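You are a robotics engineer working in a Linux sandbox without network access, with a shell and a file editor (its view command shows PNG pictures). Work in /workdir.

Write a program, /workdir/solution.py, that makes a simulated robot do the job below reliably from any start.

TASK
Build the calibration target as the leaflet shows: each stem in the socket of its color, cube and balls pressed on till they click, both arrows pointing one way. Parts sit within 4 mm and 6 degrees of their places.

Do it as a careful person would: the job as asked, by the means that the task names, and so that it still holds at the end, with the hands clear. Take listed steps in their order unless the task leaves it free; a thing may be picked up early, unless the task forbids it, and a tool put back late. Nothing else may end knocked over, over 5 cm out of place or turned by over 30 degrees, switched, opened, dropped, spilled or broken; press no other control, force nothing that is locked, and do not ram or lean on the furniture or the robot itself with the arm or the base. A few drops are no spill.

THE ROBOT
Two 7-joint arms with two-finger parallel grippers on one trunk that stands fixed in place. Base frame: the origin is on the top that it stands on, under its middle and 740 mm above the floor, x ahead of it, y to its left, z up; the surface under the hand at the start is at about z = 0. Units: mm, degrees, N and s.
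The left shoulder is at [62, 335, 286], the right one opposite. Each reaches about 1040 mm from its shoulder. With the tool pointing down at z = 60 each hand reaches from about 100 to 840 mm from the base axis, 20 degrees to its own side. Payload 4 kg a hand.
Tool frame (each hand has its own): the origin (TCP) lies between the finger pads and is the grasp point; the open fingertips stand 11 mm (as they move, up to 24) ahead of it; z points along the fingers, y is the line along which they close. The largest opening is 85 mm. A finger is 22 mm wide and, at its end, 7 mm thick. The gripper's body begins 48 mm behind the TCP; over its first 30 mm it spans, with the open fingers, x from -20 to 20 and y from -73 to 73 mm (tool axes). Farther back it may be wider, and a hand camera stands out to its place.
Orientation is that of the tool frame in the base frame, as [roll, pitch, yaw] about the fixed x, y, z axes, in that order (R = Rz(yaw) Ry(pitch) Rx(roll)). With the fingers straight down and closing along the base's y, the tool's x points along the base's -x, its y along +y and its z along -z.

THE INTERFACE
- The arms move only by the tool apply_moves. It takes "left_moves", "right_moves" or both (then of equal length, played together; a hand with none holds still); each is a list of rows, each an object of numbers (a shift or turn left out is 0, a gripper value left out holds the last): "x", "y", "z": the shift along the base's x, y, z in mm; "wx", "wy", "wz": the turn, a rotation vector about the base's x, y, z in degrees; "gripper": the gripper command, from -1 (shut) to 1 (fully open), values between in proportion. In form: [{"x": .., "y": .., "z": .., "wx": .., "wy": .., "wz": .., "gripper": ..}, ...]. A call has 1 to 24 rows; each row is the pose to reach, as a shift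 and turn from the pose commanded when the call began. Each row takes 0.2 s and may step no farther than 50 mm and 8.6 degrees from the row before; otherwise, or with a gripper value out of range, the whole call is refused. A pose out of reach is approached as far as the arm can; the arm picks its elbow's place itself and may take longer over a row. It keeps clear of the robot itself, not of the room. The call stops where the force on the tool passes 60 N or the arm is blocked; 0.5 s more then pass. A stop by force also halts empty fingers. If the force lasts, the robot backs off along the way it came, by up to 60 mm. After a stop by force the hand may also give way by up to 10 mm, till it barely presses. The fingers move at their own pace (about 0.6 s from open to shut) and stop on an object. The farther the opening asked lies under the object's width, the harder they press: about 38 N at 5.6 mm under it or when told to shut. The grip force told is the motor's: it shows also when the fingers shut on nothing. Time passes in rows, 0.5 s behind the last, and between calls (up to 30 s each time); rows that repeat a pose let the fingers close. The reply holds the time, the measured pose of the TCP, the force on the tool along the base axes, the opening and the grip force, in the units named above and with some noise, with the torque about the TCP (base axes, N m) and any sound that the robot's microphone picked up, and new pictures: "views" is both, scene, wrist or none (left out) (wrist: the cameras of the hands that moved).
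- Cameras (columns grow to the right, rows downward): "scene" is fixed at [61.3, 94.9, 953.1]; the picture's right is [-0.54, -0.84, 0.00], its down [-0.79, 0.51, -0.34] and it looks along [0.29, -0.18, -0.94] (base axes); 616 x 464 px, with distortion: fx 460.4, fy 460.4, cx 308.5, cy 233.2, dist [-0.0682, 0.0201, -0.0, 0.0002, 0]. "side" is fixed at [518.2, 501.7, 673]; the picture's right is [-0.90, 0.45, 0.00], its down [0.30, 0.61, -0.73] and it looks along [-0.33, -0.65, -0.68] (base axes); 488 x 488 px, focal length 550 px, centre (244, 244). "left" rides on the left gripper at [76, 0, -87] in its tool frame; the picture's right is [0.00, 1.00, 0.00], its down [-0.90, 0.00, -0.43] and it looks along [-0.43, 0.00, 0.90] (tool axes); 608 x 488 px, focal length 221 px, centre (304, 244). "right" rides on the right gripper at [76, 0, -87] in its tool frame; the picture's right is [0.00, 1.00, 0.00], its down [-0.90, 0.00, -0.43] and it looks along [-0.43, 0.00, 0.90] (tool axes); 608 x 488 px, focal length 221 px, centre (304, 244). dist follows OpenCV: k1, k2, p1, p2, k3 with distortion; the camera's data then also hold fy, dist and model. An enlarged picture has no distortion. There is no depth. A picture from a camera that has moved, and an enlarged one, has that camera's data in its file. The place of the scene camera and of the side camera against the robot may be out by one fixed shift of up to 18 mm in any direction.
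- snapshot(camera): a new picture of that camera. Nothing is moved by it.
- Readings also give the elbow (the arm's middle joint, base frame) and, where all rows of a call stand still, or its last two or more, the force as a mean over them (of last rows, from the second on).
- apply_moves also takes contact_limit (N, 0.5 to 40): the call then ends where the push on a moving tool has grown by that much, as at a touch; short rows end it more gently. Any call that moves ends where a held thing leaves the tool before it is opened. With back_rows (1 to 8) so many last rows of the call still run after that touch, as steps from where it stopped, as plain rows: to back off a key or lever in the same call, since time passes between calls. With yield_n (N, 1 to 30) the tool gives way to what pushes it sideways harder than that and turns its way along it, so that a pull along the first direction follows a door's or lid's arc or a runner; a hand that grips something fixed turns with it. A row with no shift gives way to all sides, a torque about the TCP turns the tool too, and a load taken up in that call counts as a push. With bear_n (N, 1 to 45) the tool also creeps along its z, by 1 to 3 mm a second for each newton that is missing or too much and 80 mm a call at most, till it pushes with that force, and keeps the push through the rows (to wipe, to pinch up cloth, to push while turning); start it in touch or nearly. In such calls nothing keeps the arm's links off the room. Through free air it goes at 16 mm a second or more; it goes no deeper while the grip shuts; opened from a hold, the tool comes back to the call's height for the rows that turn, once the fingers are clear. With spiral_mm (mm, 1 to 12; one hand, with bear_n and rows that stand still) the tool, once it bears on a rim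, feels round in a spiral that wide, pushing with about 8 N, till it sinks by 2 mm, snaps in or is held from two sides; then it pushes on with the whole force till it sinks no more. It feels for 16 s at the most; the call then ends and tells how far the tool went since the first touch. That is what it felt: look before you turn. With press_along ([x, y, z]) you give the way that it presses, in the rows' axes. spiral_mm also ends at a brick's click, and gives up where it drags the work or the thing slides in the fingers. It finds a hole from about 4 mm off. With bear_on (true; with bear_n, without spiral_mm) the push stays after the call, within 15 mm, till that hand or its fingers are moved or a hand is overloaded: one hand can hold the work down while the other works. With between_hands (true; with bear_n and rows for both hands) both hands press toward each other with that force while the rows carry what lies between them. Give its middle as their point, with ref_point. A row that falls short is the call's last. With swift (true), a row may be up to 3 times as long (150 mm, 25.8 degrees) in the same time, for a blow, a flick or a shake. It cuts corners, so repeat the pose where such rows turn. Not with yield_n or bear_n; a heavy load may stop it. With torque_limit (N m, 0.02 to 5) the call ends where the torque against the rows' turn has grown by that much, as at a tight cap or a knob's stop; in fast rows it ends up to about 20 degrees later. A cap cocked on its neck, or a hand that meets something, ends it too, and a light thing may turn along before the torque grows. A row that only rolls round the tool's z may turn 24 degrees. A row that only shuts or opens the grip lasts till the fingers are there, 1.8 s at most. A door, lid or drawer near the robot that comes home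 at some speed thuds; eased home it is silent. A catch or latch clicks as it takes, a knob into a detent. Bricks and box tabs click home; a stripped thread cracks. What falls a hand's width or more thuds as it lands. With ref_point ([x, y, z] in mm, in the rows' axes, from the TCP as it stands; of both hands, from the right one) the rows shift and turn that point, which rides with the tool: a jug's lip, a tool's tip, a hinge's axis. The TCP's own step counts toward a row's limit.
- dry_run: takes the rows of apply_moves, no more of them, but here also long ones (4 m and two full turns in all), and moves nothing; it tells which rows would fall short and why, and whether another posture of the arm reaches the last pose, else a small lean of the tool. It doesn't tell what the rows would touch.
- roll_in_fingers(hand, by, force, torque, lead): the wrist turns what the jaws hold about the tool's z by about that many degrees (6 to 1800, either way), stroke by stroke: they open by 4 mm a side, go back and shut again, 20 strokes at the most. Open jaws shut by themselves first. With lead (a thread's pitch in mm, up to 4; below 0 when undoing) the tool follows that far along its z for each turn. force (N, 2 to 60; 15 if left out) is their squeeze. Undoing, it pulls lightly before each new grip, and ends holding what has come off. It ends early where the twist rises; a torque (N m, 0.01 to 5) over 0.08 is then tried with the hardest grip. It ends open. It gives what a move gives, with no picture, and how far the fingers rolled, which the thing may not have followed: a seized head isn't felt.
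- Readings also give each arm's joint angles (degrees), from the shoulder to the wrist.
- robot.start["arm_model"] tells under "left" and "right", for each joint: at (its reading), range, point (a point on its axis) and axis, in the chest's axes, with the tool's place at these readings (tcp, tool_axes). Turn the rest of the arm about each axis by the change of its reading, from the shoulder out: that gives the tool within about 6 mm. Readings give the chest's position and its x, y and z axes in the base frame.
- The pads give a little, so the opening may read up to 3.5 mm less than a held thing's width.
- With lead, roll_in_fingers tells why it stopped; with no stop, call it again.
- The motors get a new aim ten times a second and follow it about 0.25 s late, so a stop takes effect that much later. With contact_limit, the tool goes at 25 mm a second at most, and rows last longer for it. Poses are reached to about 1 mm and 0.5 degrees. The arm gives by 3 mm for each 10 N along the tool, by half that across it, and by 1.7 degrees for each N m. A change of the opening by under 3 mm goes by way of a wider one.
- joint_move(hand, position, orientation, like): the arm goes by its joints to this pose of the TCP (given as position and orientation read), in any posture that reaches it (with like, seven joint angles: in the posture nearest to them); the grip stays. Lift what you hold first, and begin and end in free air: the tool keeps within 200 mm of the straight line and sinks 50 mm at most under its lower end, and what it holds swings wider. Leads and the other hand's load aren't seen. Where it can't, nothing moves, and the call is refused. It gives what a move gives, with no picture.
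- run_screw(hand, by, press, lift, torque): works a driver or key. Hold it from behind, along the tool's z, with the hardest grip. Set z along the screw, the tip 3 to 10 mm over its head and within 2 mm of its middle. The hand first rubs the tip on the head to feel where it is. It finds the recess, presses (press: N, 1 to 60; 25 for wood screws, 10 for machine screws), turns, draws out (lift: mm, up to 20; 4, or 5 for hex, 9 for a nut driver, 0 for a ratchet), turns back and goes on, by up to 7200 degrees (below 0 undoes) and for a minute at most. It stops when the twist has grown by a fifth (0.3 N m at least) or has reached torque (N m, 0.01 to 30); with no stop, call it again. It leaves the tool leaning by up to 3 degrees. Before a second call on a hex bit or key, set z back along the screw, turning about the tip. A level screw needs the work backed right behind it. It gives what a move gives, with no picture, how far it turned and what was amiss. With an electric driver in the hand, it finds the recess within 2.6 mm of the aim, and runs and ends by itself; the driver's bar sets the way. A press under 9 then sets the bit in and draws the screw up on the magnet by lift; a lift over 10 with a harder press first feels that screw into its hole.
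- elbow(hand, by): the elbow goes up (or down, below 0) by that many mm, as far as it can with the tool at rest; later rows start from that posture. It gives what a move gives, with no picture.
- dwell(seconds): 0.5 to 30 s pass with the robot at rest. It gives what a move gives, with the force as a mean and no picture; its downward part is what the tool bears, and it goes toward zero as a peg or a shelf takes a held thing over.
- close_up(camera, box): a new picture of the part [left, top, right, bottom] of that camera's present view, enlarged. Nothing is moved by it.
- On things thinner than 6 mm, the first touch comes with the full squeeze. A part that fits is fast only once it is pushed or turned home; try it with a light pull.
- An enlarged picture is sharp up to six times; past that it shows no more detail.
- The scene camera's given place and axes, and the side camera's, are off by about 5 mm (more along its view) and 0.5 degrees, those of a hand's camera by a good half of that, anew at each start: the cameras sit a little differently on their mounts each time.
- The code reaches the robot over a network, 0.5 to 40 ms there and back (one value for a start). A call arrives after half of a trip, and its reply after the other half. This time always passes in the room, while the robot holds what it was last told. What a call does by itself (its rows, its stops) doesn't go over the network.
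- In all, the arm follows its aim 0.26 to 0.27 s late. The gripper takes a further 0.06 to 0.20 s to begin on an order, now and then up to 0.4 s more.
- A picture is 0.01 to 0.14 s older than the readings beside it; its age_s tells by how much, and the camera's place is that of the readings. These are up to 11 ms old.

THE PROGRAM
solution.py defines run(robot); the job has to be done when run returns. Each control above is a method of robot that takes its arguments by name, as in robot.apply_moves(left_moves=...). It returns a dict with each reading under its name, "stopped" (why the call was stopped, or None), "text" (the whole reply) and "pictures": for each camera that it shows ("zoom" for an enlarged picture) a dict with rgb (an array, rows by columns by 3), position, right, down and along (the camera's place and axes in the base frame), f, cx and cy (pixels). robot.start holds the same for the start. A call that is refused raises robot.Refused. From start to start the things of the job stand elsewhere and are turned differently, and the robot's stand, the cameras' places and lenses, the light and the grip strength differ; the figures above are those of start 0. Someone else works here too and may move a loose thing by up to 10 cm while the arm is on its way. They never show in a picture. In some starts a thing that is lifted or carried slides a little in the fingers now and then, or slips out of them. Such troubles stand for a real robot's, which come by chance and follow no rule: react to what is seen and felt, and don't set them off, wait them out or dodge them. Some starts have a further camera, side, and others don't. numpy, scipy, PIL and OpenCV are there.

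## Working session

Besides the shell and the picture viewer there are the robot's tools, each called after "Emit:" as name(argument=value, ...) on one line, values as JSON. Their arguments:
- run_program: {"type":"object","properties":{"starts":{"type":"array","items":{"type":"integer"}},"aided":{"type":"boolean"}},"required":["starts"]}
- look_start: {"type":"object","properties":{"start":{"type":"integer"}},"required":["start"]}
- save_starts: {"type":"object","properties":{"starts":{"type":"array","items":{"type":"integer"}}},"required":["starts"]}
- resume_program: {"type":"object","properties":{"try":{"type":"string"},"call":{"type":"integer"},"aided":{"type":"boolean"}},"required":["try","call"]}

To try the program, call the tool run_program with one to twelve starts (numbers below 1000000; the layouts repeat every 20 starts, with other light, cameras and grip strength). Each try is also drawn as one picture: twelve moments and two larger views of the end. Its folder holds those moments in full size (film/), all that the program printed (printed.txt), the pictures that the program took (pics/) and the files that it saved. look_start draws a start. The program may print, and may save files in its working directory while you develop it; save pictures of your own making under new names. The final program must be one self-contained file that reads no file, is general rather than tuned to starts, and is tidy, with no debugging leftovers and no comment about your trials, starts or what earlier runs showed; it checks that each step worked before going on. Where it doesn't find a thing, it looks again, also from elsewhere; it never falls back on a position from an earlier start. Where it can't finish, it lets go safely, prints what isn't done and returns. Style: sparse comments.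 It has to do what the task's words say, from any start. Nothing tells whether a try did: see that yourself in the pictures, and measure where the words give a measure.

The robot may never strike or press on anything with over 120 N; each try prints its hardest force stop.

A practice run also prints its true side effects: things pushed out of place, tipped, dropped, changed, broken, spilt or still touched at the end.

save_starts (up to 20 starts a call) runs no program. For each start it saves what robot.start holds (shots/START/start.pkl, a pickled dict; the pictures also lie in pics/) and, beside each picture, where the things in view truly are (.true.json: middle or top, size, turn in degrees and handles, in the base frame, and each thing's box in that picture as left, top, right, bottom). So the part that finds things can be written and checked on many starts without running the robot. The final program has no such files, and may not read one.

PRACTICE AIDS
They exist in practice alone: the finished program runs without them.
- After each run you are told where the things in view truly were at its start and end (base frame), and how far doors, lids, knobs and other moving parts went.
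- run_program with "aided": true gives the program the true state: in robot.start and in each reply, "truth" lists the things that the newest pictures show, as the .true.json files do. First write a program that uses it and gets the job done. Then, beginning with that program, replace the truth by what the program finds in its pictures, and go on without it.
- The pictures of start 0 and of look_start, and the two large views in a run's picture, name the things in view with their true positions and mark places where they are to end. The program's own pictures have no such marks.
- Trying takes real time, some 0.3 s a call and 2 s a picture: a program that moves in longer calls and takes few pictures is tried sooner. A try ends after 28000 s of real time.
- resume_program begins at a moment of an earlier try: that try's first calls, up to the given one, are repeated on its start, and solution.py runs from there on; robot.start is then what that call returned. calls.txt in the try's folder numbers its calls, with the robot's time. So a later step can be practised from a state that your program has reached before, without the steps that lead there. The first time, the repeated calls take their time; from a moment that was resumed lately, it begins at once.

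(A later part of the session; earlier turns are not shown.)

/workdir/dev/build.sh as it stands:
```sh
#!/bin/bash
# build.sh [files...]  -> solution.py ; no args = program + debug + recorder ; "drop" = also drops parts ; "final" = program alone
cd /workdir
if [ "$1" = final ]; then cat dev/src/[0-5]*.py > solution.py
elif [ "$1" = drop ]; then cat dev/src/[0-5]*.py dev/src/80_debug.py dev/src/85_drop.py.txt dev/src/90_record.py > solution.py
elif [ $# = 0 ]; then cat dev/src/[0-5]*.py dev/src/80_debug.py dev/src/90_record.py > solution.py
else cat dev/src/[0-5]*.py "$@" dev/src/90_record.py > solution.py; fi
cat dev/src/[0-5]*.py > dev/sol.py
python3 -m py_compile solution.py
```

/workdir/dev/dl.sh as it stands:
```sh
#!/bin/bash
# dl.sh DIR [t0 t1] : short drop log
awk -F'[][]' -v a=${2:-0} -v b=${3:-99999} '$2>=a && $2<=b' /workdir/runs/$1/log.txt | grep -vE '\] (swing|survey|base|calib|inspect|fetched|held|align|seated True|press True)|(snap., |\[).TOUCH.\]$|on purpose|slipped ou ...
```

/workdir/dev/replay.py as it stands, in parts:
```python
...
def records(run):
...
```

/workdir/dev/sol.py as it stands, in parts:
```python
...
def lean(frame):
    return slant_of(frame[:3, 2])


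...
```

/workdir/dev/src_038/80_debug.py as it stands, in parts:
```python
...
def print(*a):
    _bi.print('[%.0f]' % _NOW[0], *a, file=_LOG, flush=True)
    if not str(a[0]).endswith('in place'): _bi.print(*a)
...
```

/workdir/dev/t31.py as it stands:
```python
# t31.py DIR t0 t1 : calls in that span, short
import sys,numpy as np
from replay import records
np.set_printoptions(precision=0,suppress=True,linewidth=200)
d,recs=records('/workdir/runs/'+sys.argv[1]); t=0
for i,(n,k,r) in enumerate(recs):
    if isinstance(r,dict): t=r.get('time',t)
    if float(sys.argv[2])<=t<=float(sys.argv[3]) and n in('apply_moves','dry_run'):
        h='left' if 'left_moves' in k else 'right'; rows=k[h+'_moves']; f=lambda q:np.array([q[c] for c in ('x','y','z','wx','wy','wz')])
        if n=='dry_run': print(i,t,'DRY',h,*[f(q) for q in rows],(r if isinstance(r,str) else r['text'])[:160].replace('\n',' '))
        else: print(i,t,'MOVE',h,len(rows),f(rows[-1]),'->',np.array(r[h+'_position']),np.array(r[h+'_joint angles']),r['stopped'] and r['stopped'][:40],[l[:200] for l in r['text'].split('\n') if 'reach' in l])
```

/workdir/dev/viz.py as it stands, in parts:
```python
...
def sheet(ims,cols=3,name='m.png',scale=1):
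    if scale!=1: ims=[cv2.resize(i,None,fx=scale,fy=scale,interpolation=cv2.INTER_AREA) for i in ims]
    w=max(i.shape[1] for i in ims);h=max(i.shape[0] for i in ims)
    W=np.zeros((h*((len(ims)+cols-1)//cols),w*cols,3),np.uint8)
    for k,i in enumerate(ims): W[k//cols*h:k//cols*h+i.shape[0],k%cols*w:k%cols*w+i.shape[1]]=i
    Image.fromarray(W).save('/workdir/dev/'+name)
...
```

Emit:
run_program(starts=[74,75,76,77,78,79,80,81,82,83,84,85], aided=true)

```text
start 74: the program ran to its end; ended at 1883 s after 1328 calls; force stops 0; side effects: none; picture: runs/038_start74/film.png
truly, at the start (base frame, mm): target base middle [370.0, -146.0, 23.0], turned -90.0 degrees; green stem middle [301.0, 241.0, 58.0], turned -101.0 degrees; red stem middle [291.0, 192.0, 38.0], turned -101.0 degrees; blue stem middle [282.0, 143.0, 68.0], turned -101.0 degrees; yellow stem middle [272.0, 94.0, 48.0], turned -101.0 degrees; marker ball middle [190.0, -154.0, 16.0], turned -113.0 degrees; marker ball middle [401.0, -341.0, 16.0], turned 26.0 degrees; marker ball middle [389.0, 63.0, 16.0], turned 104.0 degrees; marker ball middle [232.0, -279.0, 16.0], turned -109.0 degrees; code cube middle [377.0, -282.0, 20.0], turned -71.0 degrees; leaflet middle [580.0, -47.0, 133.0], turned -89.0 degrees; stem holder middle [286.0, 168.0, 11.0], turned -101.0 degrees; pen pot middle [605.0, 300.0, 49.0], turned -90.0 degrees
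truly, at the end (base frame, mm): target base middle [370.0, -146.0, 23.0], turned -90.0 degrees; green stem middle [422.0, -192.0, 68.0], turned 49.0 degrees; red stem middle [331.0, -90.0, 48.0], turned -150.0 degrees; blue stem middle [418.0, -96.0, 78.0], turned -146.0 degrees; yellow stem middle [336.0, -206.0, 58.0], turned -101.0 degrees; marker ball middle [331.0, -90.0, 88.0], turned -123.0 degrees; marker ball middle [422.0, -192.0, 128.0], turned 40.0 degrees; marker ball middle [459.0, -85.0, 11.0], turned -51.0 degrees; marker ball middle [336.0, -206.0, 108.0], turned -154.0 degrees; code cube middle [370.0, -146.0, 54.0], turned -90.0 degrees; pen pot middle [605.0, 300.0, 49.0], turned -90.0 degrees; notebook middle [605.0, -520.0, 7.0], turned -96.0 degrees; stem holder middle [286.0, 168.0, 11.0], turned -101.0 degrees
Not done: ball on the blue stem

start 75: the program ran to its end; ended at 799 s after 644 calls; force stops 0; side effects: none; picture: runs/038_start75/film.png
truly, at the start (base frame, mm): target base middle [329.0, 75.0, 23.0], turned 87.0 degrees; green stem middle [377.0, 435.0, 58.0], turned -130.0 degrees; red stem middle [345.0, 397.0, 38.0], turned -130.0 degrees; blue stem middle [313.0, 358.0, 68.0], turned -130.0 degrees; yellow stem middle [281.0, 320.0, 48.0], turned -130.0 degrees; marker ball middle [403.0, -112.0, 16.0], turned -24.0 degrees; marker ball middle [276.0, -161.0, 16.0], turned -43.0 degrees; marker ball middle [185.0, 173.0, 16.0], turned 53.0 degrees; marker ball middle [269.0, -70.0, 16.0], turned -22.0 degrees; code cube middle [143.0, 38.0, 20.0], turned 115.0 degrees; leaflet middle [556.0, 44.0, 133.0], turned -87.0 degrees; stem holder middle [329.0, 378.0, 11.0], turned -130.0 degrees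; pen pot middle [555.0, 500.0, 49.0], turned -90.0 degrees; notebook middle [555.0, -320.0, 7.0], turned -96.0 degrees
truly, at the end (base frame, mm): target base middle [329.0, 75.0, 23.0], turned 87.0 degrees; green stem middle [279.0, 124.0, 68.0], turned -133.0 degrees; red stem middle [366.0, 17.0, 48.0], turned -2.0 degrees; blue stem middle [279.0, 27.0, 78.0], turned -133.0 degrees; yellow stem middle [365.0, 134.0, 58.0], turned -162.0 degrees; marker ball middle [279.0, 124.0, 128.0], turned 3.0 degrees; marker ball middle [365.0, 134.0, 108.0], turned 29.0 degrees; marker ball middle [366.0, 17.0, 88.0], turned 51.0 degrees; marker ball middle [279.0, 27.0, 148.0], turned -147.0 degrees; code cube middle [329.0, 75.0, 54.0], turned 88.0 degrees; stem holder middle [328.0, 378.0, 11.0], turned -130.0 degrees; pen pot middle [555.0, 500.0, 49.0], turned -90.0 degrees; notebook middle [555.0, -320.0, 7.0], turned -96.0 degrees; parts bin middle [555.0, -620.0, 63.0], turned -88.0 degrees
The target is built.

start 76: the program ran to its end; ended at 687 s after 589 calls; force stops 0; side effects: none; picture: runs/038_start76/film.png
truly, at the start (base frame, mm): target base middle [249.0, -58.0, 23.0], turned -25.0 degrees; green stem middle [328.0, 277.0, 58.0], turned -111.0 degrees; red stem middle [310.0, 230.0, 38.0], turned -111.0 degrees; blue stem middle [292.0, 184.0, 68.0], turned -111.0 degrees; yellow stem middle [274.0, 137.0, 48.0], turned -111.0 degrees; marker ball middle [339.0, -277.0, 16.0], turned 69.0 degrees; marker ball middle [134.0, -228.0, 16.0], turned 7.0 degrees; marker ball middle [299.0, -385.0, 16.0], turned -6.0 degrees; marker ball middle [306.0, -476.0, 16.0], turned 89.0 degrees; code cube middle [451.0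, -341.0, 20.0], turned -167.0 degrees; leaflet middle [512.0, -5.0, 133.0], turned -89.0 degrees; notebook middle [555.0, -470.0, 7.0], turned -96.0 degrees; pen pot middle [555.0, 350.0, 49.0], turned -90.0 degrees; stem holder middle [301.0, 207.0, 11.0], turned -111.0 degrees
truly, at the end (base frame, mm): target base middle [249.0, -58.0, 23.0], turned -25.0 degrees; green stem middle [313.0, -30.0, 68.0], turned -99.0 degrees; red stem middle [181.0, -72.0, 48.0], turned -154.0 degrees; blue stem middle [224.0, 6.0, 78.0], turned -116.0 degrees; yellow stem middle [290.0, -114.0, 58.0], turned -75.0 degrees; marker ball middle [313.0, -30.0, 128.0], turned 132.0 degrees; marker ball middle [181.0, -72.0, 88.0], turned -13.0 degrees; marker ball middle [290.0, -114.0, 108.0], turned -1.0 degrees; marker ball middle [224.0, 6.0, 148.0], turned 104.0 degrees; code cube middle [249.0, -58.0, 54.0], turned -25.0 degrees; pen pot middle [555.0, 350.0, 49.0], turned -90.0 degrees; notebook middle [555.0, -470.0, 7.0], turned -96.0 degrees; stem holder middle [297.0, 202.0, 11.0], turned -112.0 degrees
The target is built.

start 77: the program ran to its end; ended at 723 s after 603 calls; force stops 0; side effects: none; picture: runs/038_start77/film.png
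truly, at the start (base frame, mm): target base middle [200.0, -128.0, 23.0], turned -68.0 degrees; green stem middle [277.0, 196.0, 58.0], turned -103.0 degrees; red stem middle [266.0, 147.0, 38.0], turned -103.0 degrees; blue stem middle [255.0, 99.0, 68.0], turned -103.0 degrees; yellow stem middle [244.0, 50.0, 48.0], turned -103.0 degrees; marker ball middle [350.0, -35.0, 16.0], turned -3.0 degrees; marker ball middle [458.0, -213.0, 16.0], turned -123.0 degrees; marker ball middle [449.0, -70.0, 16.0], turned 132.0 degrees; marker ball middle [453.0, -316.0, 16.0], turned 27.0 degrees; code cube middle [421.0, -418.0, 20.0], turned 164.0 degrees; leaflet middle [602.0, 26.0, 133.0], turned -90.0 degrees; pen pot middle [605.0, 350.0, 49.0], turned -90.0 degrees; stem holder middle [261.0, 123.0, 11.0], turned -103.0 degrees
truly, at the end (base frame, mm): target base middle [200.0, -128.0, 23.0], turned -68.0 degrees; green stem middle [265.0, -151.0, 68.0], turned -102.0 degrees; red stem middle [142.0, -91.0, 48.0], turned -111.0 degrees; blue stem middle [226.0, -64.0, 78.0], turned -103.0 degrees; yellow stem middle [191.0, -197.0, 58.0], turned 32.0 degrees; marker ball middle [142.0, -91.0, 88.0], turned 4.0 degrees; marker ball middle [265.0, -151.0, 128.0], turned -117.0 degrees; marker ball middle [191.0, -197.0, 108.0], turned 142.0 degrees; marker ball middle [226.0, -64.0, 148.0], turned -53.0 degrees; code cube middle [200.0, -128.0, 54.0], turned -68.0 degrees; pen pot middle [605.0, 350.0, 49.0], turned -90.0 degrees; notebook middle [605.0, -470.0, 7.0], turned -96.0 degrees
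The target is built.

start 78: the program ran to its end; ended at 808 s after 655 calls; force stops 0; side effects: none; picture: runs/038_start78/film.png
truly, at the start (base frame, mm): target base middle [261.0, -98.0, 23.0], turned 142.0 degrees; green stem middle [297.0, 305.0, 58.0], turned -97.0 degrees; red stem middle [292.0, 255.0, 38.0], turned -97.0 degrees; blue stem middle [286.0, 205.0, 68.0], turned -97.0 degrees; yellow stem middle [280.0, 156.0, 48.0], turned -97.0 degrees; marker ball middle [364.0, 128.0, 16.0], turned 120.0 degrees; marker ball middle [417.0, -287.0, 16.0], turned -114.0 degrees; marker ball middle [489.0, -209.0, 16.0], turned 150.0 degrees; marker ball middle [337.0, -267.0, 16.0], turned 60.0 degrees; code cube middle [289.0, -413.0, 20.0], turned -153.0 degrees; leaflet middle [649.0, -155.0, 133.0], turned -89.0 degrees; notebook middle [655.0, -470.0, 7.0], turned -96.0 degrees; stem holder middle [289.0, 230.0, 11.0], turned -97.0 degrees; pen pot middle [655.0, 350.0, 49.0], turned -90.0 degrees
truly, at the end (base frame, mm): target base middle [261.0, -98.0, 23.0], turned 142.0 degrees; green stem middle [192.0, -110.0, 68.0], turned -79.0 degrees; red stem middle [330.0, -101.0, 48.0], turned -42.0 degrees; blue stem middle [270.0, -166.0, 78.0], turned -90.0 degrees; yellow stem middle [235.0, -34.0, 58.0], turned -89.0 degrees; marker ball middle [330.0, -101.0, 88.0], turned 126.0 degrees; marker ball middle [270.0, -166.0, 148.0], turned 173.0 degrees; marker ball middle [192.0, -110.0, 128.0], turned 136.0 degrees; marker ball middle [235.0, -34.0, 108.0], turned 66.0 degrees; code cube middle [261.0, -98.0, 54.0], turned 142.0 degrees; pen pot middle [655.0, 350.0, 49.0], turned -90.0 degrees; stem holder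 middle [289.0, 230.0, 11.0], turned -97.0 degrees; leaflet middle [649.0, -155.0, 133.0], turned -89.0 degrees
The target is built.

start 79: the program ran to its end; ended at 661 s after 634 calls; force stops 0; side effects: none; picture: runs/038_start79/film.png
truly, at the start (base frame, mm): target base middle [281.0, -22.0, 23.0], turned -139.0 degrees; green stem middle [358.0, 329.0, 58.0], turned -83.0 degrees; red stem middle [364.0, 280.0, 38.0], turned -83.0 degrees; blue stem middle [370.0, 230.0, 68.0], turned -83.0 degrees; yellow stem middle [376.0, 180.0, 48.0], turned -83.0 degrees; marker ball middle [230.0, -407.0, 16.0], turned -157.0 degrees; marker ball middle [69.0, -91.0, 16.0], turned 143.0 degrees; marker ball middle [300.0, -401.0, 16.0], turned -33.0 degrees; marker ball middle [344.0, -347.0, 16.0], turned 83.0 degrees; code cube middle [258.0, -224.0, 20.0], turned 69.0 degrees; leaflet middle [564.0, 63.0, 133.0], turned -91.0 degrees; stem holder middle [367.0, 255.0, 11.0], turned -83.0 degrees; pen pot middle [555.0, 400.0, 49.0], turned -90.0 degrees; notebook middle [555.0, -420.0, 7.0], turned -96.0 degrees
truly, at the end (base frame, mm): target base middle [281.0, -22.0, 23.0], turned -139.0 degrees; green stem middle [280.0, -91.0, 68.0], turned -103.0 degrees; red stem middle [298.0, 45.0, 48.0], turned -102.0 degrees; blue stem middle [351.0, -25.0, 78.0], turned -118.0 degrees; yellow stem middle [214.0, -35.0, 58.0], turned 173.0 degrees; marker ball middle [214.0, -35.0, 108.0], turned -146.0 degrees; marker ball middle [280.0, -91.0, 128.0], turned 138.0 degrees; marker ball middle [351.0, -25.0, 148.0], turned -60.0 degrees; marker ball middle [298.0, 45.0, 88.0], turned 79.0 degrees; code cube middle [281.0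, -22.0, 54.0], turned -140.0 degrees; pen pot middle [555.0, 400.0, 49.0], turned -90.0 degrees; stem holder middle [367.0, 255.0, 11.0], turned -83.0 degrees; notebook middle [555.0, -420.0, 7.0], turned -96.0 degrees
The target is built.

start 80: the program ran to its end; ended at 1560 s after 1118 calls; force stops 0; side effects: none; picture: runs/038_start80/film.png
truly, at the start (base frame, mm): target base middle [332.0, -90.0, 23.0], turned 33.0 degrees; green stem middle [338.0, 229.0, 58.0], turned -69.0 degrees; red stem middle [356.0, 183.0, 38.0], turned -69.0 degrees; blue stem middle [374.0, 136.0, 68.0], turned -69.0 degrees; yellow stem middle [392.0, 89.0, 48.0], turned -69.0 degrees; marker ball middle [201.0, -347.0, 16.0], turned -8.0 degrees; marker ball middle [369.0, -338.0, 16.0], turned -156.0 degrees; marker ball middle [390.0, -247.0, 16.0], turned -121.0 degrees; marker ball middle [112.0, -90.0, 16.0], turned -86.0 degrees; code cube middle [351.0, -485.0, 20.0], turned -131.0 degrees; stem holder middle [365.0, 159.0, 11.0], turned -69.0 degrees; leaflet middle [572.0, -111.0, 133.0], turned -89.0 degrees; pen pot middle [555.0, 300.0, 49.0], turned -90.0 degrees; notebook middle [555.0, -520.0, 7.0], turned -96.0 degrees
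truly, at the end (base frame, mm): target base middle [332.0, -90.0, 23.0], turned 33.0 degrees; green stem middle [342.0, -22.0, 68.0], turned -60.0 degrees; red stem middle [325.0, -12.0, 20.0], turned -15.0 degrees; blue stem middle [264.0, -77.0, 78.0], turned 67.0 degrees; yellow stem middle [401.0, -86.0, 58.0], turned -47.0 degrees; marker ball middle [201.0, -347.0, 16.0], turned -8.0 degrees; marker ball middle [369.0, -338.0, 16.0], turned -156.0 degrees; marker ball middle [390.0, -247.0, 16.0], turned -121.0 degrees; marker ball middle [112.0, -90.0, 16.0], turned -86.0 degrees; code cube middle [332.0, -90.0, 54.0], turned 33.0 degrees; pen pot middle [555.0, 300.0, 49.0], turned -90.0 degrees; notebook middle [555.0, -520.0, 7.0], turned -96.0 degrees; leaflet middle [572.0, -111.0, 133.0], turned -89.0 degrees; stem holder middle [365.0, 159.0, 11.0], turned -69.0 degrees
Not done: red stem, ball on the red stem, ball on the yellow stem, ball on the green stem, ball on the blue stem

start 81: the program ran to its end; ended at 1036 s after 778 calls; force stops 0; side effects: none; picture: runs/038_start81/film.png
truly, at the start (base frame, mm): target base middle [326.0, 16.0, 23.0], turned 1.0 degrees; green stem middle [248.0, 303.0, 58.0], turned -111.0 degrees; red stem middle [230.0, 257.0, 38.0], turned -111.0 degrees; blue stem middle [212.0, 210.0, 68.0], turned -111.0 degrees; yellow stem middle [194.0, 163.0, 48.0], turned -111.0 degrees; marker ball middle [193.0, 59.0, 16.0], turned -74.0 degrees; marker ball middle [111.0, -88.0, 16.0], turned 92.0 degrees; marker ball middle [146.0, -242.0, 16.0], turned 68.0 degrees; marker ball middle [401.0, -110.0, 16.0], turned 98.0 degrees; code cube middle [324.0, -193.0, 20.0], turned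 -124.0 degrees; leaflet middle [555.0, 101.0, 133.0], turned -85.0 degrees; pen pot middle [555.0, 400.0, 49.0], turned -90.0 degrees; stem holder middle [221.0, 233.0, 11.0], turned -111.0 degrees; notebook middle [555.0, -420.0, 7.0], turned -96.0 degrees
truly, at the end (base frame, mm): target base middle [326.0, 16.0, 23.0], turned 1.0 degrees; green stem middle [371.0, 69.0, 68.0], turned -138.0 degrees; red stem middle [270.0, -25.0, 48.0], turned -155.0 degrees; blue stem middle [275.0, 64.0, 78.0], turned -111.0 degrees; yellow stem middle [386.0, -17.0, 58.0], turned -81.0 degrees; marker ball middle [275.0, 64.0, 148.0], turned -51.0 degrees; marker ball middle [270.0, -25.0, 88.0], turned 92.0 degrees; marker ball middle [371.0, 69.0, 128.0], turned 24.0 degrees; marker ball middle [386.0, -17.0, 108.0], turned 99.0 degrees; code cube middle [326.0, 16.0, 54.0], turned 0.0 degrees; pen pot middle [555.0, 400.0, 49.0], turned -90.0 degrees; notebook middle [555.0, -420.0, 7.0], turned -96.0 degrees; leaflet middle [555.0, 101.0, 133.0], turned -85.0 degrees; stem holder middle [220.0, 233.0, 11.0], turned -111.0 degrees
The target is built.

start 82: the program ran to its end; ended at 1241 s after 1952 calls; force stops 0; side effects: none; picture: runs/038_start82/film.png
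truly, at the start (base frame, mm): target base middle [230.0, 87.0, 23.0], turned 149.0 degrees; green stem middle [483.0, 280.0, 58.0], turned -124.0 degrees; red stem middle [455.0, 238.0, 38.0], turned -124.0 degrees; blue stem middle [428.0, 197.0, 68.0], turned -124.0 degrees; yellow stem middle [400.0, 155.0, 48.0], turned -124.0 degrees; marker ball middle [439.0, 41.0, 16.0], turned -92.0 degrees; marker ball middle [175.0, -265.0, 16.0], turned 19.0 degrees; marker ball middle [177.0, -87.0, 16.0], turned 123.0 degrees; marker ball middle [191.0, -156.0, 16.0], turned -116.0 degrees; code cube middle [137.0, -208.0, 20.0], turned -149.0 degrees; leaflet middle [493.0, -169.0, 133.0], turned -138.0 degrees; stem holder middle [442.0, 218.0, 11.0], turned -124.0 degrees; pen pot middle [781.0, 138.0, 49.0], turned -135.0 degrees
truly, at the end (base frame, mm): target base middle [230.0, 87.0, 23.0], turned 149.0 degrees; green stem middle [70.0, 20.0, 6.0], turned 17.0 degrees; red stem middle [456.0, 238.0, 38.0], turned -124.0 degrees; blue stem middle [248.0, 20.0, 78.0], turned -125.0 degrees; yellow stem middle [400.0, 155.0, 48.0], turned -124.0 degrees; marker ball middle [439.0, 41.0, 16.0], turned -92.0 degrees; marker ball middle [175.0, -265.0, 16.0], turned 19.0 degrees; marker ball middle [177.0, -87.0, 16.0], turned 123.0 degrees; marker ball middle [191.0, -156.0, 16.0], turned -116.0 degrees; code cube middle [230.0, 87.0, 54.0], turned 148.0 degrees; leaflet middle [493.0, -169.0, 133.0], turned -138.0 degrees; stem holder middle [442.0, 218.0, 11.0], turned -124.0 degrees; notebook middle [202.0, -442.0, 7.0], turned -141.0 degrees
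Not done: green stem, yellow stem, red stem, ball on the red stem, ball on the yellow stem, ball on the green stem, ball on the blue stem

start 83: the program ran to its end; ended at 599 s after 509 calls; force stops 0; side effects: none; picture: runs/038_start83/film.png
truly, at the start (base frame, mm): target base middle [202.0, 10.0, 23.0], turned 102.0 degrees; green stem middle [200.0, 360.0, 58.0], turned -103.0 degrees; red stem middle [189.0, 311.0, 38.0], turned -103.0 degrees; blue stem middle [177.0, 263.0, 68.0], turned -103.0 degrees; yellow stem middle [165.0, 214.0, 48.0], turned -103.0 degrees; marker ball middle [136.0, -224.0, 16.0], turned 71.0 degrees; marker ball middle [357.0, -235.0, 16.0], turned -32.0 degrees; marker ball middle [348.0, -34.0, 16.0], turned -33.0 degrees; marker ball middle [359.0, -291.0, 16.0], turned -77.0 degrees; code cube middle [199.0, -237.0, 20.0], turned -141.0 degrees; pen pot middle [505.0, 400.0, 49.0], turned -90.0 degrees; leaflet middle [511.0, -6.0, 133.0], turned -91.0 degrees; stem holder middle [183.0, 287.0, 11.0], turned -103.0 degrees; notebook middle [505.0, -420.0, 7.0], turned -96.0 degrees
truly, at the end (base frame, mm): target base middle [202.0, 10.0, 23.0], turned 102.0 degrees; green stem middle [141.0, 44.0, 68.0], turned -107.0 degrees; red stem middle [252.0, -37.0, 48.0], turned -123.0 degrees; blue stem middle [165.0, -49.0, 78.0], turned -102.0 degrees; yellow stem middle [223.0, 75.0, 58.0], turned -107.0 degrees; marker ball middle [165.0, -49.0, 148.0], turned 150.0 degrees; marker ball middle [223.0, 75.0, 108.0], turned -35.0 degrees; marker ball middle [252.0, -37.0, 88.0], turned -35.0 degrees; marker ball middle [141.0, 44.0, 128.0], turned -79.0 degrees; code cube middle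 [202.0, 10.0, 54.0], turned 103.0 degrees; pen pot middle [505.0, 400.0, 49.0], turned -90.0 degrees; notebook middle [505.0, -420.0, 7.0], turned -96.0 degrees; stem holder middle [182.0, 286.0, 11.0], turned -103.0 degrees
The target is built.

start 84: the program ran to its end; ended at 382 s after 339 calls; force stops 0; side effects: none; picture: runs/038_start84/film.png
truly, at the start (base frame, mm): target base middle [223.0, -65.0, 23.0], turned -82.0 degrees; green stem middle [181.0, 240.0, 58.0], turned -60.0 degrees; red stem middle [206.0, 197.0, 38.0], turned -60.0 degrees; blue stem middle [231.0, 154.0, 68.0], turned -60.0 degrees; yellow stem middle [256.0, 110.0, 48.0], turned -60.0 degrees; marker ball middle [14.0, -127.0, 16.0], turned -32.0 degrees; marker ball middle [82.0, 7.0, 16.0], turned 57.0 degrees; marker ball middle [328.0, -281.0, 16.0], turned -91.0 degrees; marker ball middle [273.0, -202.0, 16.0], turned 44.0 degrees; code cube middle [194.0, -275.0, 20.0], turned 100.0 degrees; leaflet middle [450.0, -5.0, 133.0], turned -89.0 degrees; pen pot middle [455.0, 350.0, 49.0], turned -90.0 degrees; stem holder middle [219.0, 175.0, 11.0], turned -60.0 degrees; notebook middle [455.0, -470.0, 7.0], turned -96.0 degrees
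truly, at the end (base frame, mm): target base middle [224.0, -65.0, 23.0], turned -82.0 degrees; green stem middle [282.0, -103.0, 68.0], turned -61.0 degrees; red stem middle [176.0, -15.0, 48.0], turned -51.0 degrees; blue stem middle [264.0, -9.0, 78.0], turned -80.0 degrees; yellow stem middle [198.0, -129.0, 58.0], turned -54.0 degrees; marker ball middle [282.0, -103.0, 128.0], turned -39.0 degrees; marker ball middle [264.0, -9.0, 148.0], turned 19.0 degrees; marker ball middle [198.0, -129.0, 108.0], turned -83.0 degrees; marker ball middle [176.0, -15.0, 88.0], turned 38.0 degrees; code cube middle [224.0, -65.0, 54.0], turned -82.0 degrees; pen pot middle [455.0, 350.0, 49.0], turned -90.0 degrees; notebook middle [455.0, -470.0, 7.0], turned -96.0 degrees
The target is built.

start 85: the program ran to its end; ended at 1777 s after 1268 calls; force stops 0; side effects: none; picture: runs/038_start85/film.png
truly, at the start (base frame, mm): target base middle [330.0, -57.0, 23.0], turned 72.0 degrees; green stem middle [211.0, 267.0, 58.0], turned -51.0 degrees; red stem middle [243.0, 228.0, 38.0], turned -51.0 degrees; blue stem middle [274.0, 189.0, 68.0], turned -51.0 degrees; yellow stem middle [305.0, 150.0, 48.0], turned -51.0 degrees; marker ball middle [313.0, -247.0, 16.0], turned -135.0 degrees; marker ball middle [440.0, -292.0, 16.0], turned -52.0 degrees; marker ball middle [362.0, -242.0, 16.0], turned -7.0 degrees; marker ball middle [398.0, -425.0, 16.0], turned 79.0 degrees; code cube middle [306.0, -445.0, 20.0], turned 74.0 degrees; leaflet middle [616.0, -81.0, 133.0], turned -93.0 degrees; notebook middle [605.0, -470.0, 7.0], turned -96.0 degrees; stem holder middle [258.0, 209.0, 11.0], turned -51.0 degrees; pen pot middle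 [605.0, 350.0, 49.0], turned -90.0 degrees
truly, at the end (base frame, mm): target base middle [330.0, -57.0, 23.0], turned 72.0 degrees; green stem middle [295.0, 3.0, 68.0], turned -54.0 degrees; red stem middle [350.0, -123.0, 48.0], turned 30.0 degrees; blue stem middle [269.0, -89.0, 78.0], turned -55.0 degrees; yellow stem middle [381.0, -11.0, 58.0], turned -65.0 degrees; marker ball middle [350.0, -123.0, 88.0], turned 93.0 degrees; marker ball middle [269.0, -89.0, 148.0], turned -82.0 degrees; marker ball middle [381.0, -11.0, 108.0], turned -10.0 degrees; marker ball middle [295.0, 3.0, 128.0], turned 75.0 degrees; code cube middle [330.0, -57.0, 54.0], turned 72.0 degrees; pen pot middle [605.0, 350.0, 49.0], turned -90.0 degrees; notebook middle [605.0, -470.0, 7.0], turned -96.0 degrees; stem holder middle [254.0, 217.0, 11.0], turned -50.0 degrees
The target is built.
```

```bash
cd /workdir/dev; grep -c DROP ../runs/038_*/log.txt | tr '\n' ' '; echo; f(){ t=$(grep DROP ../runs/$1/log.txt | tail -${2:-1} | head -1 | awk -F'[][]' '{print $2}'); echo "== $1"; W=150 ./dl.sh $1 $t 9999 | head -${3:-22}; }; f 038_start80; f 038_start82 1 14; f 038_start74 1 30
```

```text
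../runs/038_start74/log.txt:3 ../runs/038_start75/log.txt:4 ../runs/038_start76/log.txt:6 ../runs/038_start77/log.txt:5 ../runs/038_start78/log.txt:3 ../runs/038_start79/log.txt:2 ../runs/038_start80/log.txt:3 ../runs/038_start81/log.txt:5 ../runs/038_start82/log.txt:2 ../runs/038_start83/log.txt:4 ../runs/038_start84/log.txt:2 ../runs/038_start85/log.txt:6 
== 038_start80
 [398] DROP red stem (335 35 187 y23 l0) 0.0
 [414] assign red stem [320. -27] TRUE ([325, -12, 20], 90)
 [421] plan red stem left (320 -24 50 y-105 l45) goal (306 -154 16 y123 l0)
[426] red stem: it is not seen standing where it was expected
 [452] examine (333 19 19 y-97 l89) axis -104 sup [0.57, 0.74, 0.77] TRUE (([-0, -0, -0. ]), 90)
 [452] plan red stem right (327 -2 41 y75 l12) goal (200 149 5 y-45 l90)
[465] red stem: the right arm was stopped: stopped in row 14 (right hand): the force on the tool changed by as much as was asked; the commanded pose n
 [487] examine (333 18 19 y-112 l89) axis -104 sup [0.53, 0.78, 0.73] TRUE (([-0, 0, 0. ]), 90)
 [496] plan red stem left (327 -2 41 y-104 l12) goal (170 41 5 y-90 l90)
[504] red stem: the left arm was stopped: stopped in row 13 (left hand): the force on the tool changed by as much as was asked; the commanded pose now
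 [531] examine (333 19 19 y-103 l89) axis -104 sup [0.56, 0.76, 0.76] TRUE (([-0, -0, -0]), 90)
 [545] plan red stem left (327 -2 41 y75 l12) goal (230 18 5 y90 l90)
[556] red stem: the left arm was stopped: stopped in row 14 (left hand): the force on the tool changed by as much as was asked; the commanded pose now
 [584] examine (333 19 19 y-96 l89) axis -104 sup [0, 0.77, 0] TRUE (([-0. , -0, -0]), 90)
 [584] plan red stem right (327 -2 41 y-104 l12) goal (259 30 5 y135 l90)
[603] red stem: the right arm was stopped: stopped in row 13 (right hand): the force on the tool changed by as much as was asked; the commanded pose n
 [622] examine (333 19 19 y-118 l89) axis -104 sup [0, 0.79, 0.79] TRUE (([-0, -0, -0]), 90)
 [631] plan red stem left (323 -17 41 y-104 l45) goal (259 89 5 y-135 l90)
[639] red stem: the left arm was stopped: stopped in row 11 (left hand): the force on the tool changed by as much as was asked; the commanded pose now
 [665] examine (333 19 19 y-105 l89) axis -105 sup [0.57, 0.75, 0.77] TRUE (([-0, -0, -0]), 90)
 [665] plan red stem right (327 -3 42 y75 l33) goal (200 149 5 y-45 l90)
[677] red stem: the right arm was stopped: stopped in row 10 (right hand): the force on the tool changed by as much as was asked; the commanded pose n
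== 038_start82
 [160] DROP green stem (482 280 116 y-75 l0) 12.0
 [189] seated False 0.03 [-0. 0. -0. -0. -0. 0.]
[189] green stem: the green stem is not seen home on its seat
[204] green stem: it is not where it was expected
 [224] assign green stem [65. 52] TRUE ([70, 20, 6], 90)
 [224] plan green stem right (65 52 91 y0 l12) goal (163 66 16 y13 l0)
[233] green stem: it is not seen standing where it was expected
 [256] examine (54 70 5 y-83 l90) axis -73 sup [0.54, 0.79, 0.76] TRUE (([ 0, -0, 0]), 90)
[266] green stem: it is out of reach
 [290] assign green stem [65. 52] TRUE ([70, 20, 6], 90)
 [290] plan green stem right (65 52 92 y15 l0) goal (163 66 16 y-1 l0)
[300] green stem: it is not seen standing where it was expected
 [327] examine (54 70 5 y-72 l89) axis -73 sup [0.54, 0.89, 0.81] TRUE (([ 0, -0, 0]), 90)
[340] green stem: it is out of reach
== 038_start74
 [383] DROP ball-yellow (384 43 231 y-93 l0) 0.0
 [402] assign ball-yellow [457 -82] TRUE ([401, -341, 16], 0) ([459, -85, 11], 80) ([232, -279, 16], 0)
 [402] plan ball-yellow right (454 -82 28 y0 l22) goal (336 -206 92 y-29 l0)
[409] ball-yellow: it is not seen standing where it was expected
 [430] examine (448 -95 8 y38 l79) axis 45 sup [0, 0.79, 0.64] TRUE (([-0. , -0, -0]), 80)
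 [458] plan ball-yellow left (461 -84 27 y-165 l12) goal (242 -72 8 y135 l78)
[470] ball-yellow: the left arm was stopped: stopped in row 14 (left hand): the force on the tool changed by as much as was asked; the commanded pose 
 [499] examine (448 -95 7 y49 l77) axis 47 sup [0.83, 0.62, 0.76] TRUE (([ 0, -0, 0]), 80)
 [499] plan ball-yellow right (461 -84 27 y180 l12) goal (217 -47 8 y-45 l78)
[527] ball-yellow: the right arm was stopped: stopped in row 14 (right hand): the force on the tool changed by as much as was asked; the commanded pos
 [554] examine (448 -95 7 y37 l76) axis 45 sup [0.87, 0.72, 0.77] TRUE (([-0, -0, 0]), 80)
 [554] plan ball-yellow right (459 -84 27 y15 l12) goal (242 -72 8 y135 l78)
[585] ball-yellow: the right arm was stopped: stopped in row 11 (right hand): the force on the tool changed by as much as was asked; the commanded pos
 [608] examine (448 -95 7 y50 l75) axis 46 sup [0.89, 0.55, 0.76] TRUE (([-0. , -0, 0]), 80)
 [628] plan ball-yellow left (449 -87 27 y15 l22) goal (217 -72 8 y45 l78)
[638] ball-yellow: the left arm was stopped: stopped in row 16 (left hand): the force on the tool changed by as much as was asked; the commanded pose 
 [667] examine (448 -95 7 y40 l76) axis 46 sup [0.91, 0.65, 0.71] TRUE (([-0, -0, -0]), 80)
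 [690] plan ball-yellow left (462 -78 27 y-120 l12) goal (170 -78 8 y90 l78)
[705] ball-yellow: the left arm was stopped: stopped in row 13 (left hand): the force on the tool changed by as much as was asked; the commanded pose 
[734] ball-yellow: it is not where it was expected
 [757] assign ball-yellow [ 227 -277] TRUE ([401, -341, 16], 0) ([459, -85, 11], 80) ([232, -279, 16], 0)
 [762] plan ball-yellow left (227 -277 27 y-90 l0) goal (336 -206 92 y-44 l0)
 [769] plan ball-yellow left (231 -278 27 y-90 l0) goal (336 -206 92 y-44 l0)
 [805] plan ball-green right (395 -342 27 y60 l0) goal (422 -192 112 y15 l0)
 [809] plan ball-green right (400 -341 27 y60 l0) goal (422 -192 112 y15 l0)
 [834] plan ball-blue right (370 -260 27 y90 l0) goal (418 -95 132 y30 l0)
[839] ball-blue: it is not seen standing where it was expected
[861] ball-blue: it is not where it was expected
 [883] assign ball-blue [455. -82] TRUE ([459, -85, 11], 80)
 [890] plan ball-blue left (455 -82 27 y-120 l0) goal (418 -95 132 y60 l0)
```

```bash
cd /workdir/dev; awk -F'[][]' '$2>=150 && $2<=190' ../runs/038_start82/log.txt | cut -c1-170; python3 - <<'EOF'
from viz import *
from replay import records
ims=[]
for run,t0,t1 in (('038_start80',430,452),('038_start82',236,256),('038_start74',411,430)):
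    d,recs=records('/workdir/runs/'+run); t=0; got=[]
    for n,k,r in recs:
        if isinstance(r,dict):
            t=r.get('time',t)
            if t0<=t<=t1:
                for c,p in r.get('pictures',{}).items():
                    if c=='zoom': got.append(np.array(Image.open(p['file']).convert('RGB')))
    ims+=got[-3:]
sheet(ims,3,scale=.7)
EOF
```

```text
  [160] DROP green stem (482.8 280.0 116.7 y-75.1 l0.0) 12.0
[160] green stem: (dropped on purpose)
  [166] base (230.3 86.7 -0.0 y58.7 l0.0) True sup [0.88]
  [167] held moved [-0.2 -0.1 25.6] [ 0.2 -0.2  0. ] sup [0.24, 0.51, 0.49, 0.5, 0.49] TRUE (array([-6.4, -1. , 23.8]), 9)
  [167] align (164.0 66.6 127.8 y-76.4 l0.2) change [ 0.4  0.5 25.6 -0.2  0.1 -0. ] sup [0.45]
  [176] left (163.2 65.3 125.8 y-76.4 l0.6) F [ 0.4  0.4 -0.2] w 12.0 ['TOUCH']
  [176] press True [-0.8 -1.3 -2.  -0.3  0.1 -0. ]
  [181] base (230.4 87.0 -0.0 y58.8 l0.0) True sup [0.93]
  [184] base (230.3 87.3 -0.0 y58.7 l0.0) True sup [0.95]
  [189] base (230.1 86.8 -0.0 y58.7 l0.0) True sup [0.91]
  [189] seated False 0.03 [-0.  0. -0. -0. -0.  0.]
[189] green stem: the green stem is not seen home on its seat
```

View /workdir/dev/m.png

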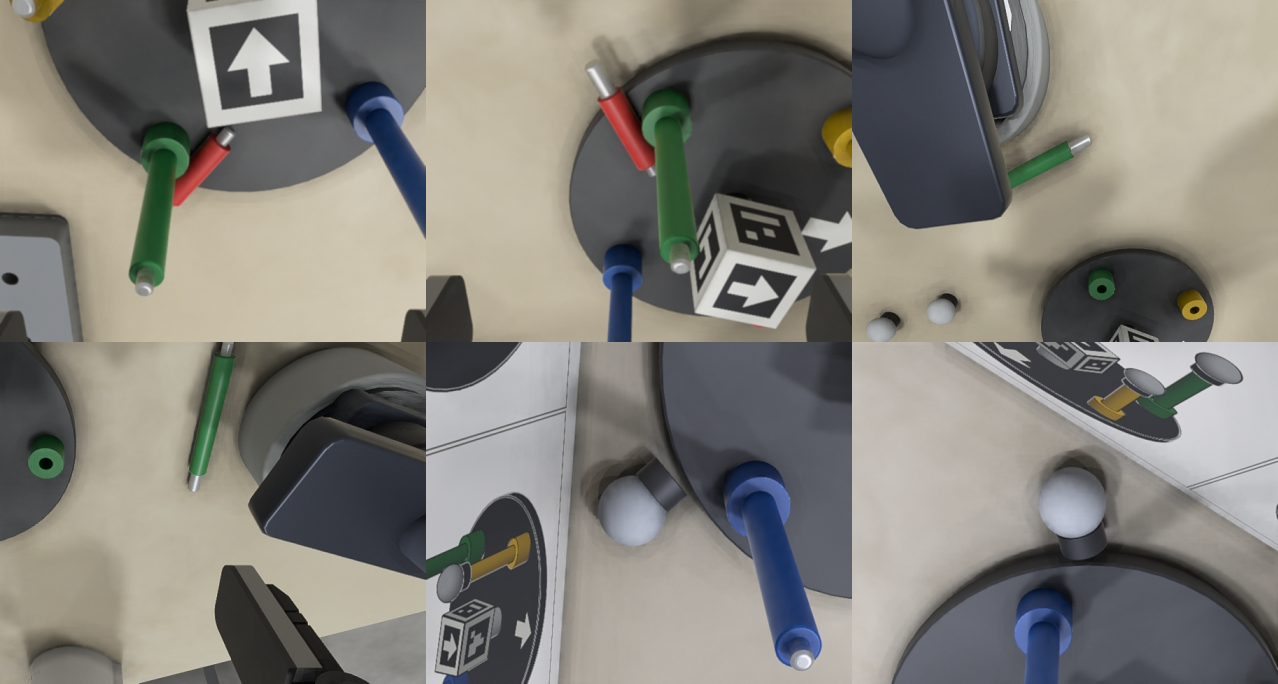

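```bash
cd /workdir/dev; python3 - <<'EOF'
from replay import records
import re,collections
d,recs=records('/workdir/runs/038_start82'); t=0; c=collections.Counter(); n=0
for nme,k,r in recs:
    if isinstance(r,dict): t=r.get('time',t)
    if 256<=t<=266 and nme=='dry_run':
        s=r if isinstance(r,str) else r['text']; n+=1
        lines=s.split('\n'); m=re.findall(r'lean[^.]*',s)
        c[m[0][:120] if m else 'nolean '+lines[-1][:100]]+=1
        if n==1: print(s[:700])
print(n); 
for k,v in c.most_common(12): print(v,k)
EOF
```

```text
every row is in reach
1
1 nolean every row is in reach
```

```bash
cd /workdir/dev; ./build.sh; (python3 harvest.py 038_start82 270 & python3 harvest.py 038_start80 455; wait; python3 harvest.py 038_start74 460); python3 t28.py 038_start82:240 038_start80:430 038_start74:410 2>&1 | cut -c1-140; python3 t31.py 038_start82 254 268 | cut -c1-260 | head
```

```text
038_start82 9 279.8
038_start80 14 460.3
038_start74 15 461.2
038_start82 green st [69. 20.  6.] 90 axis -73 sup 0.76 162
    right grasp y107 tilt 12 camz -0.2 -> goal [348. -62.   6.] lean 90 hand tilt 12 camz -0.2 1.4s
    left grasp y-135 tilt 45 camz -0.7 -> goal [164.  66.  16.] lean 0 hand tilt 45 camz 0.7 0.2s
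038_start80 red stem [325. -12.  20.] 90 axis -104 sup 0.75 0
    left grasp y-104 tilt 12 camz -0.2 -> goal [170.  42.   6.] lean 90 hand tilt 12 camz -0.2 2.7s
    left grasp y-90 tilt 45 camz -0.7 -> goal [ 307. -155.   16.] lean 0 hand tilt 45 camz 0.7 0.2s
038_start74 ball on  [459. -85.  11.] 79 axis 45 sup 0.70 316
    left grasp y-165 tilt 12 camz -0.2 -> goal [243. -73.   9.] lean 78 hand tilt 12 camz -0.2 11.9s
    left grasp y-45 tilt 33 camz 0.5 -> goal [290.   0.   0.] lean 0 hand tilt 46 camz -0.7 0.4s
    left grasp y-90 tilt 0 camz 0.0 -> goal [ 337. -206.   92.] lean 0 hand tilt 0 camz 0.0 0.6s
216 256.1 MOVE left 16 [ 12.  48.   0.   0.  -0. 115.] -> [172.  73. 172.] [ 53.   7.  -2. 129. -14.  44. -88.] None []
219 256.1 DRY left [ 0.  0. 19.  0.  0.  0.] [ 0.  0. 56.  0.  0.  0.] [ 0.  0. 93.  0.  0.  0.] [  0.   0. 130.   0.   0.   0.] [ 17.  20. 135.   0.  -1.  -9.] [ 33.  41. 140.   1.  -1. -18.] [ 50.  61. 146.   1.  -2. -27.] [ 66.  82. 151.   1.  -2. -35.] [ 8
220 261.0 MOVE left 5 [  0.   0. 130.   0.   0.   0.] -> [173.  74. 302.] [ 52.  -4.  -3. 112. -11.  71. -94.] None []
221 265.8 MOVE left 20 [ 248.  307.   77.   -5.  -12. -133.] -> [420. 383. 381.] [ 21.   7.  35.  87.  -4.  87. 103.] None []
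222 266.5 MOVE left 1 [-0. -3. -1. -0.  0. -0.] -> [421. 380. 379.] [ 21.   7.  34.  87.  -4.  88. 103.] None []
223 266.5 DRY right [-23.  29.  -5.  -1.  -0.   1.] [-46.  58. -11.  -2.  -0.   3.] [-69.  87. -16.  -3.  -0.   4.] [-93. 116. -21.  -4.  -0.   5.] [-116.  145.  -26.   -5.   -0.    6.] [-139.  174.  -32.   -6.   -0.    8.] [-162.  203.  -37.   -6.   -1.    9.
224 266.5 DRY right [-5. 17. -3. -1. -0.  1.] [-20.  69. -13.  -2.  -0.   3.] [-35. 120. -22.  -4.  -0.   5.] [-51. 171. -31.  -5.  -0.   8.] [-66. 223. -41.  -7.  -1.  10.] [-81. 274. -50.  -9.  -1.  12.] [-96. 326. -59. -10.  -1.  15.] [-111.  377.  -69.  -1
225 266.5 DRY right [ 2. 13. -4. -0. -0. -4.] [ 10.  52. -17.  -0.  -0. -15.] [ 17.  90. -30.  -0.  -0. -26.] [ 24. 129. -43.  -0.  -0. -37.] [ 32. 168. -56.  -0.   0. -49.] [ 39. 207. -69.  -0.   0. -60.] [ 25. 214. -69.  -0.   0. -57.] [-16. 234. -69.  -2.  
226 266.5 DRY right [ 2. 13. -4. -0. -0. -4.] [ 10.  52. -17.  -0.  -0. -15.] [ 17.  90. -30.  -0.  -0. -26.] [ 24. 129. -43.  -0.  -0. -37.] [ 32. 168. -56.  -0.   0. -49.] [ 39. 207. -69.  -0.   0. -60.] [ 21. 227. -69.  -1.   1. -51.] [ -5. 257. -69.  -3.  
227 266.5 DRY right [-33.  42.  -8.  -4.  -0.   2.] [-67.  84. -15.  -7.  -0.   4.] [-100.  126.  -23.  -11.   -1.    6.] [-134.  168.  -31.  -15.   -1.    7.] [-167.  210.  -38.  -18.   -1.    9.] [-201.  252.  -46.  -22.   -2.   11.] [-234.  295.  -54.  -26.Traceback (most recent call last):
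  File "/workdir/dev/t31.py", line 10, in <module>
    if n=='dry_run': print(i,t,'DRY',h,*[f(q) for q in rows],(r if isinstance(r,str) else r['text'])[:160].replace('\n',' '))
                     ~~~~~^^^^^^^^^^^^^^^^^^^^^^^^^^^^^^^^^^^^^^^^^^^^^^^^^^^^^^^^^^^^^^^^^^^^^^^^^^^^^^^^^^^^^^^^^^^^^^^^^^^
BrokenPipeError: [Errno 32] Broken pipe
```

```bash
cd /workdir/dev; python3 - <<'EOF'
from replay import records
import re,collections
d,recs=records('/workdir/runs/038_start82'); t=0; c=collections.Counter(); n=0
for nme,k,r in recs:
    if isinstance(r,dict): t=r.get('time',t)
    if 266.2<=t<=267 and nme=='dry_run':
        s=r if isinstance(r,str) else r['text']; n+=1
        m=re.findall(r'[^.;]*lean[^.]*',s)
        c[m[0][:160] if m else 'nolean '+s[-80:]]+=1
        if n==1: print(s[:600])
print(n); 
for k,v in c.most_common(8): print(v,k)
EOF
```

```text
right hand would fall short: row 21 (row 21: the arm would meet the robot's body; short by 33.0 mm and 0.0 degrees; no clear posture reaches the last pose from here)
94
4 nolean ort by 7.0 mm and 0.0 degrees; no clear posture reaches the last pose from here)
3 nolean rt by 33.0 mm and 0.0 degrees; no clear posture reaches the last pose from here)
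3 nolean ort by 9.0 mm and 0.0 degrees; no clear posture reaches the last pose from here)
3 nolean rt by 15.0 mm and 0.0 degrees; no clear posture reaches the last pose from here)
3 nolean rt by 34.0 mm and 0.0 degrees; no clear posture reaches the last pose from here)
3 nolean every row is in reach
3 nolean rt by 58.0 mm and 0.0 degrees; no clear posture reaches the last pose from here)
3 nolean ort by 8.0 mm and 0.0 degrees; no clear posture reaches the last pose from here)
```

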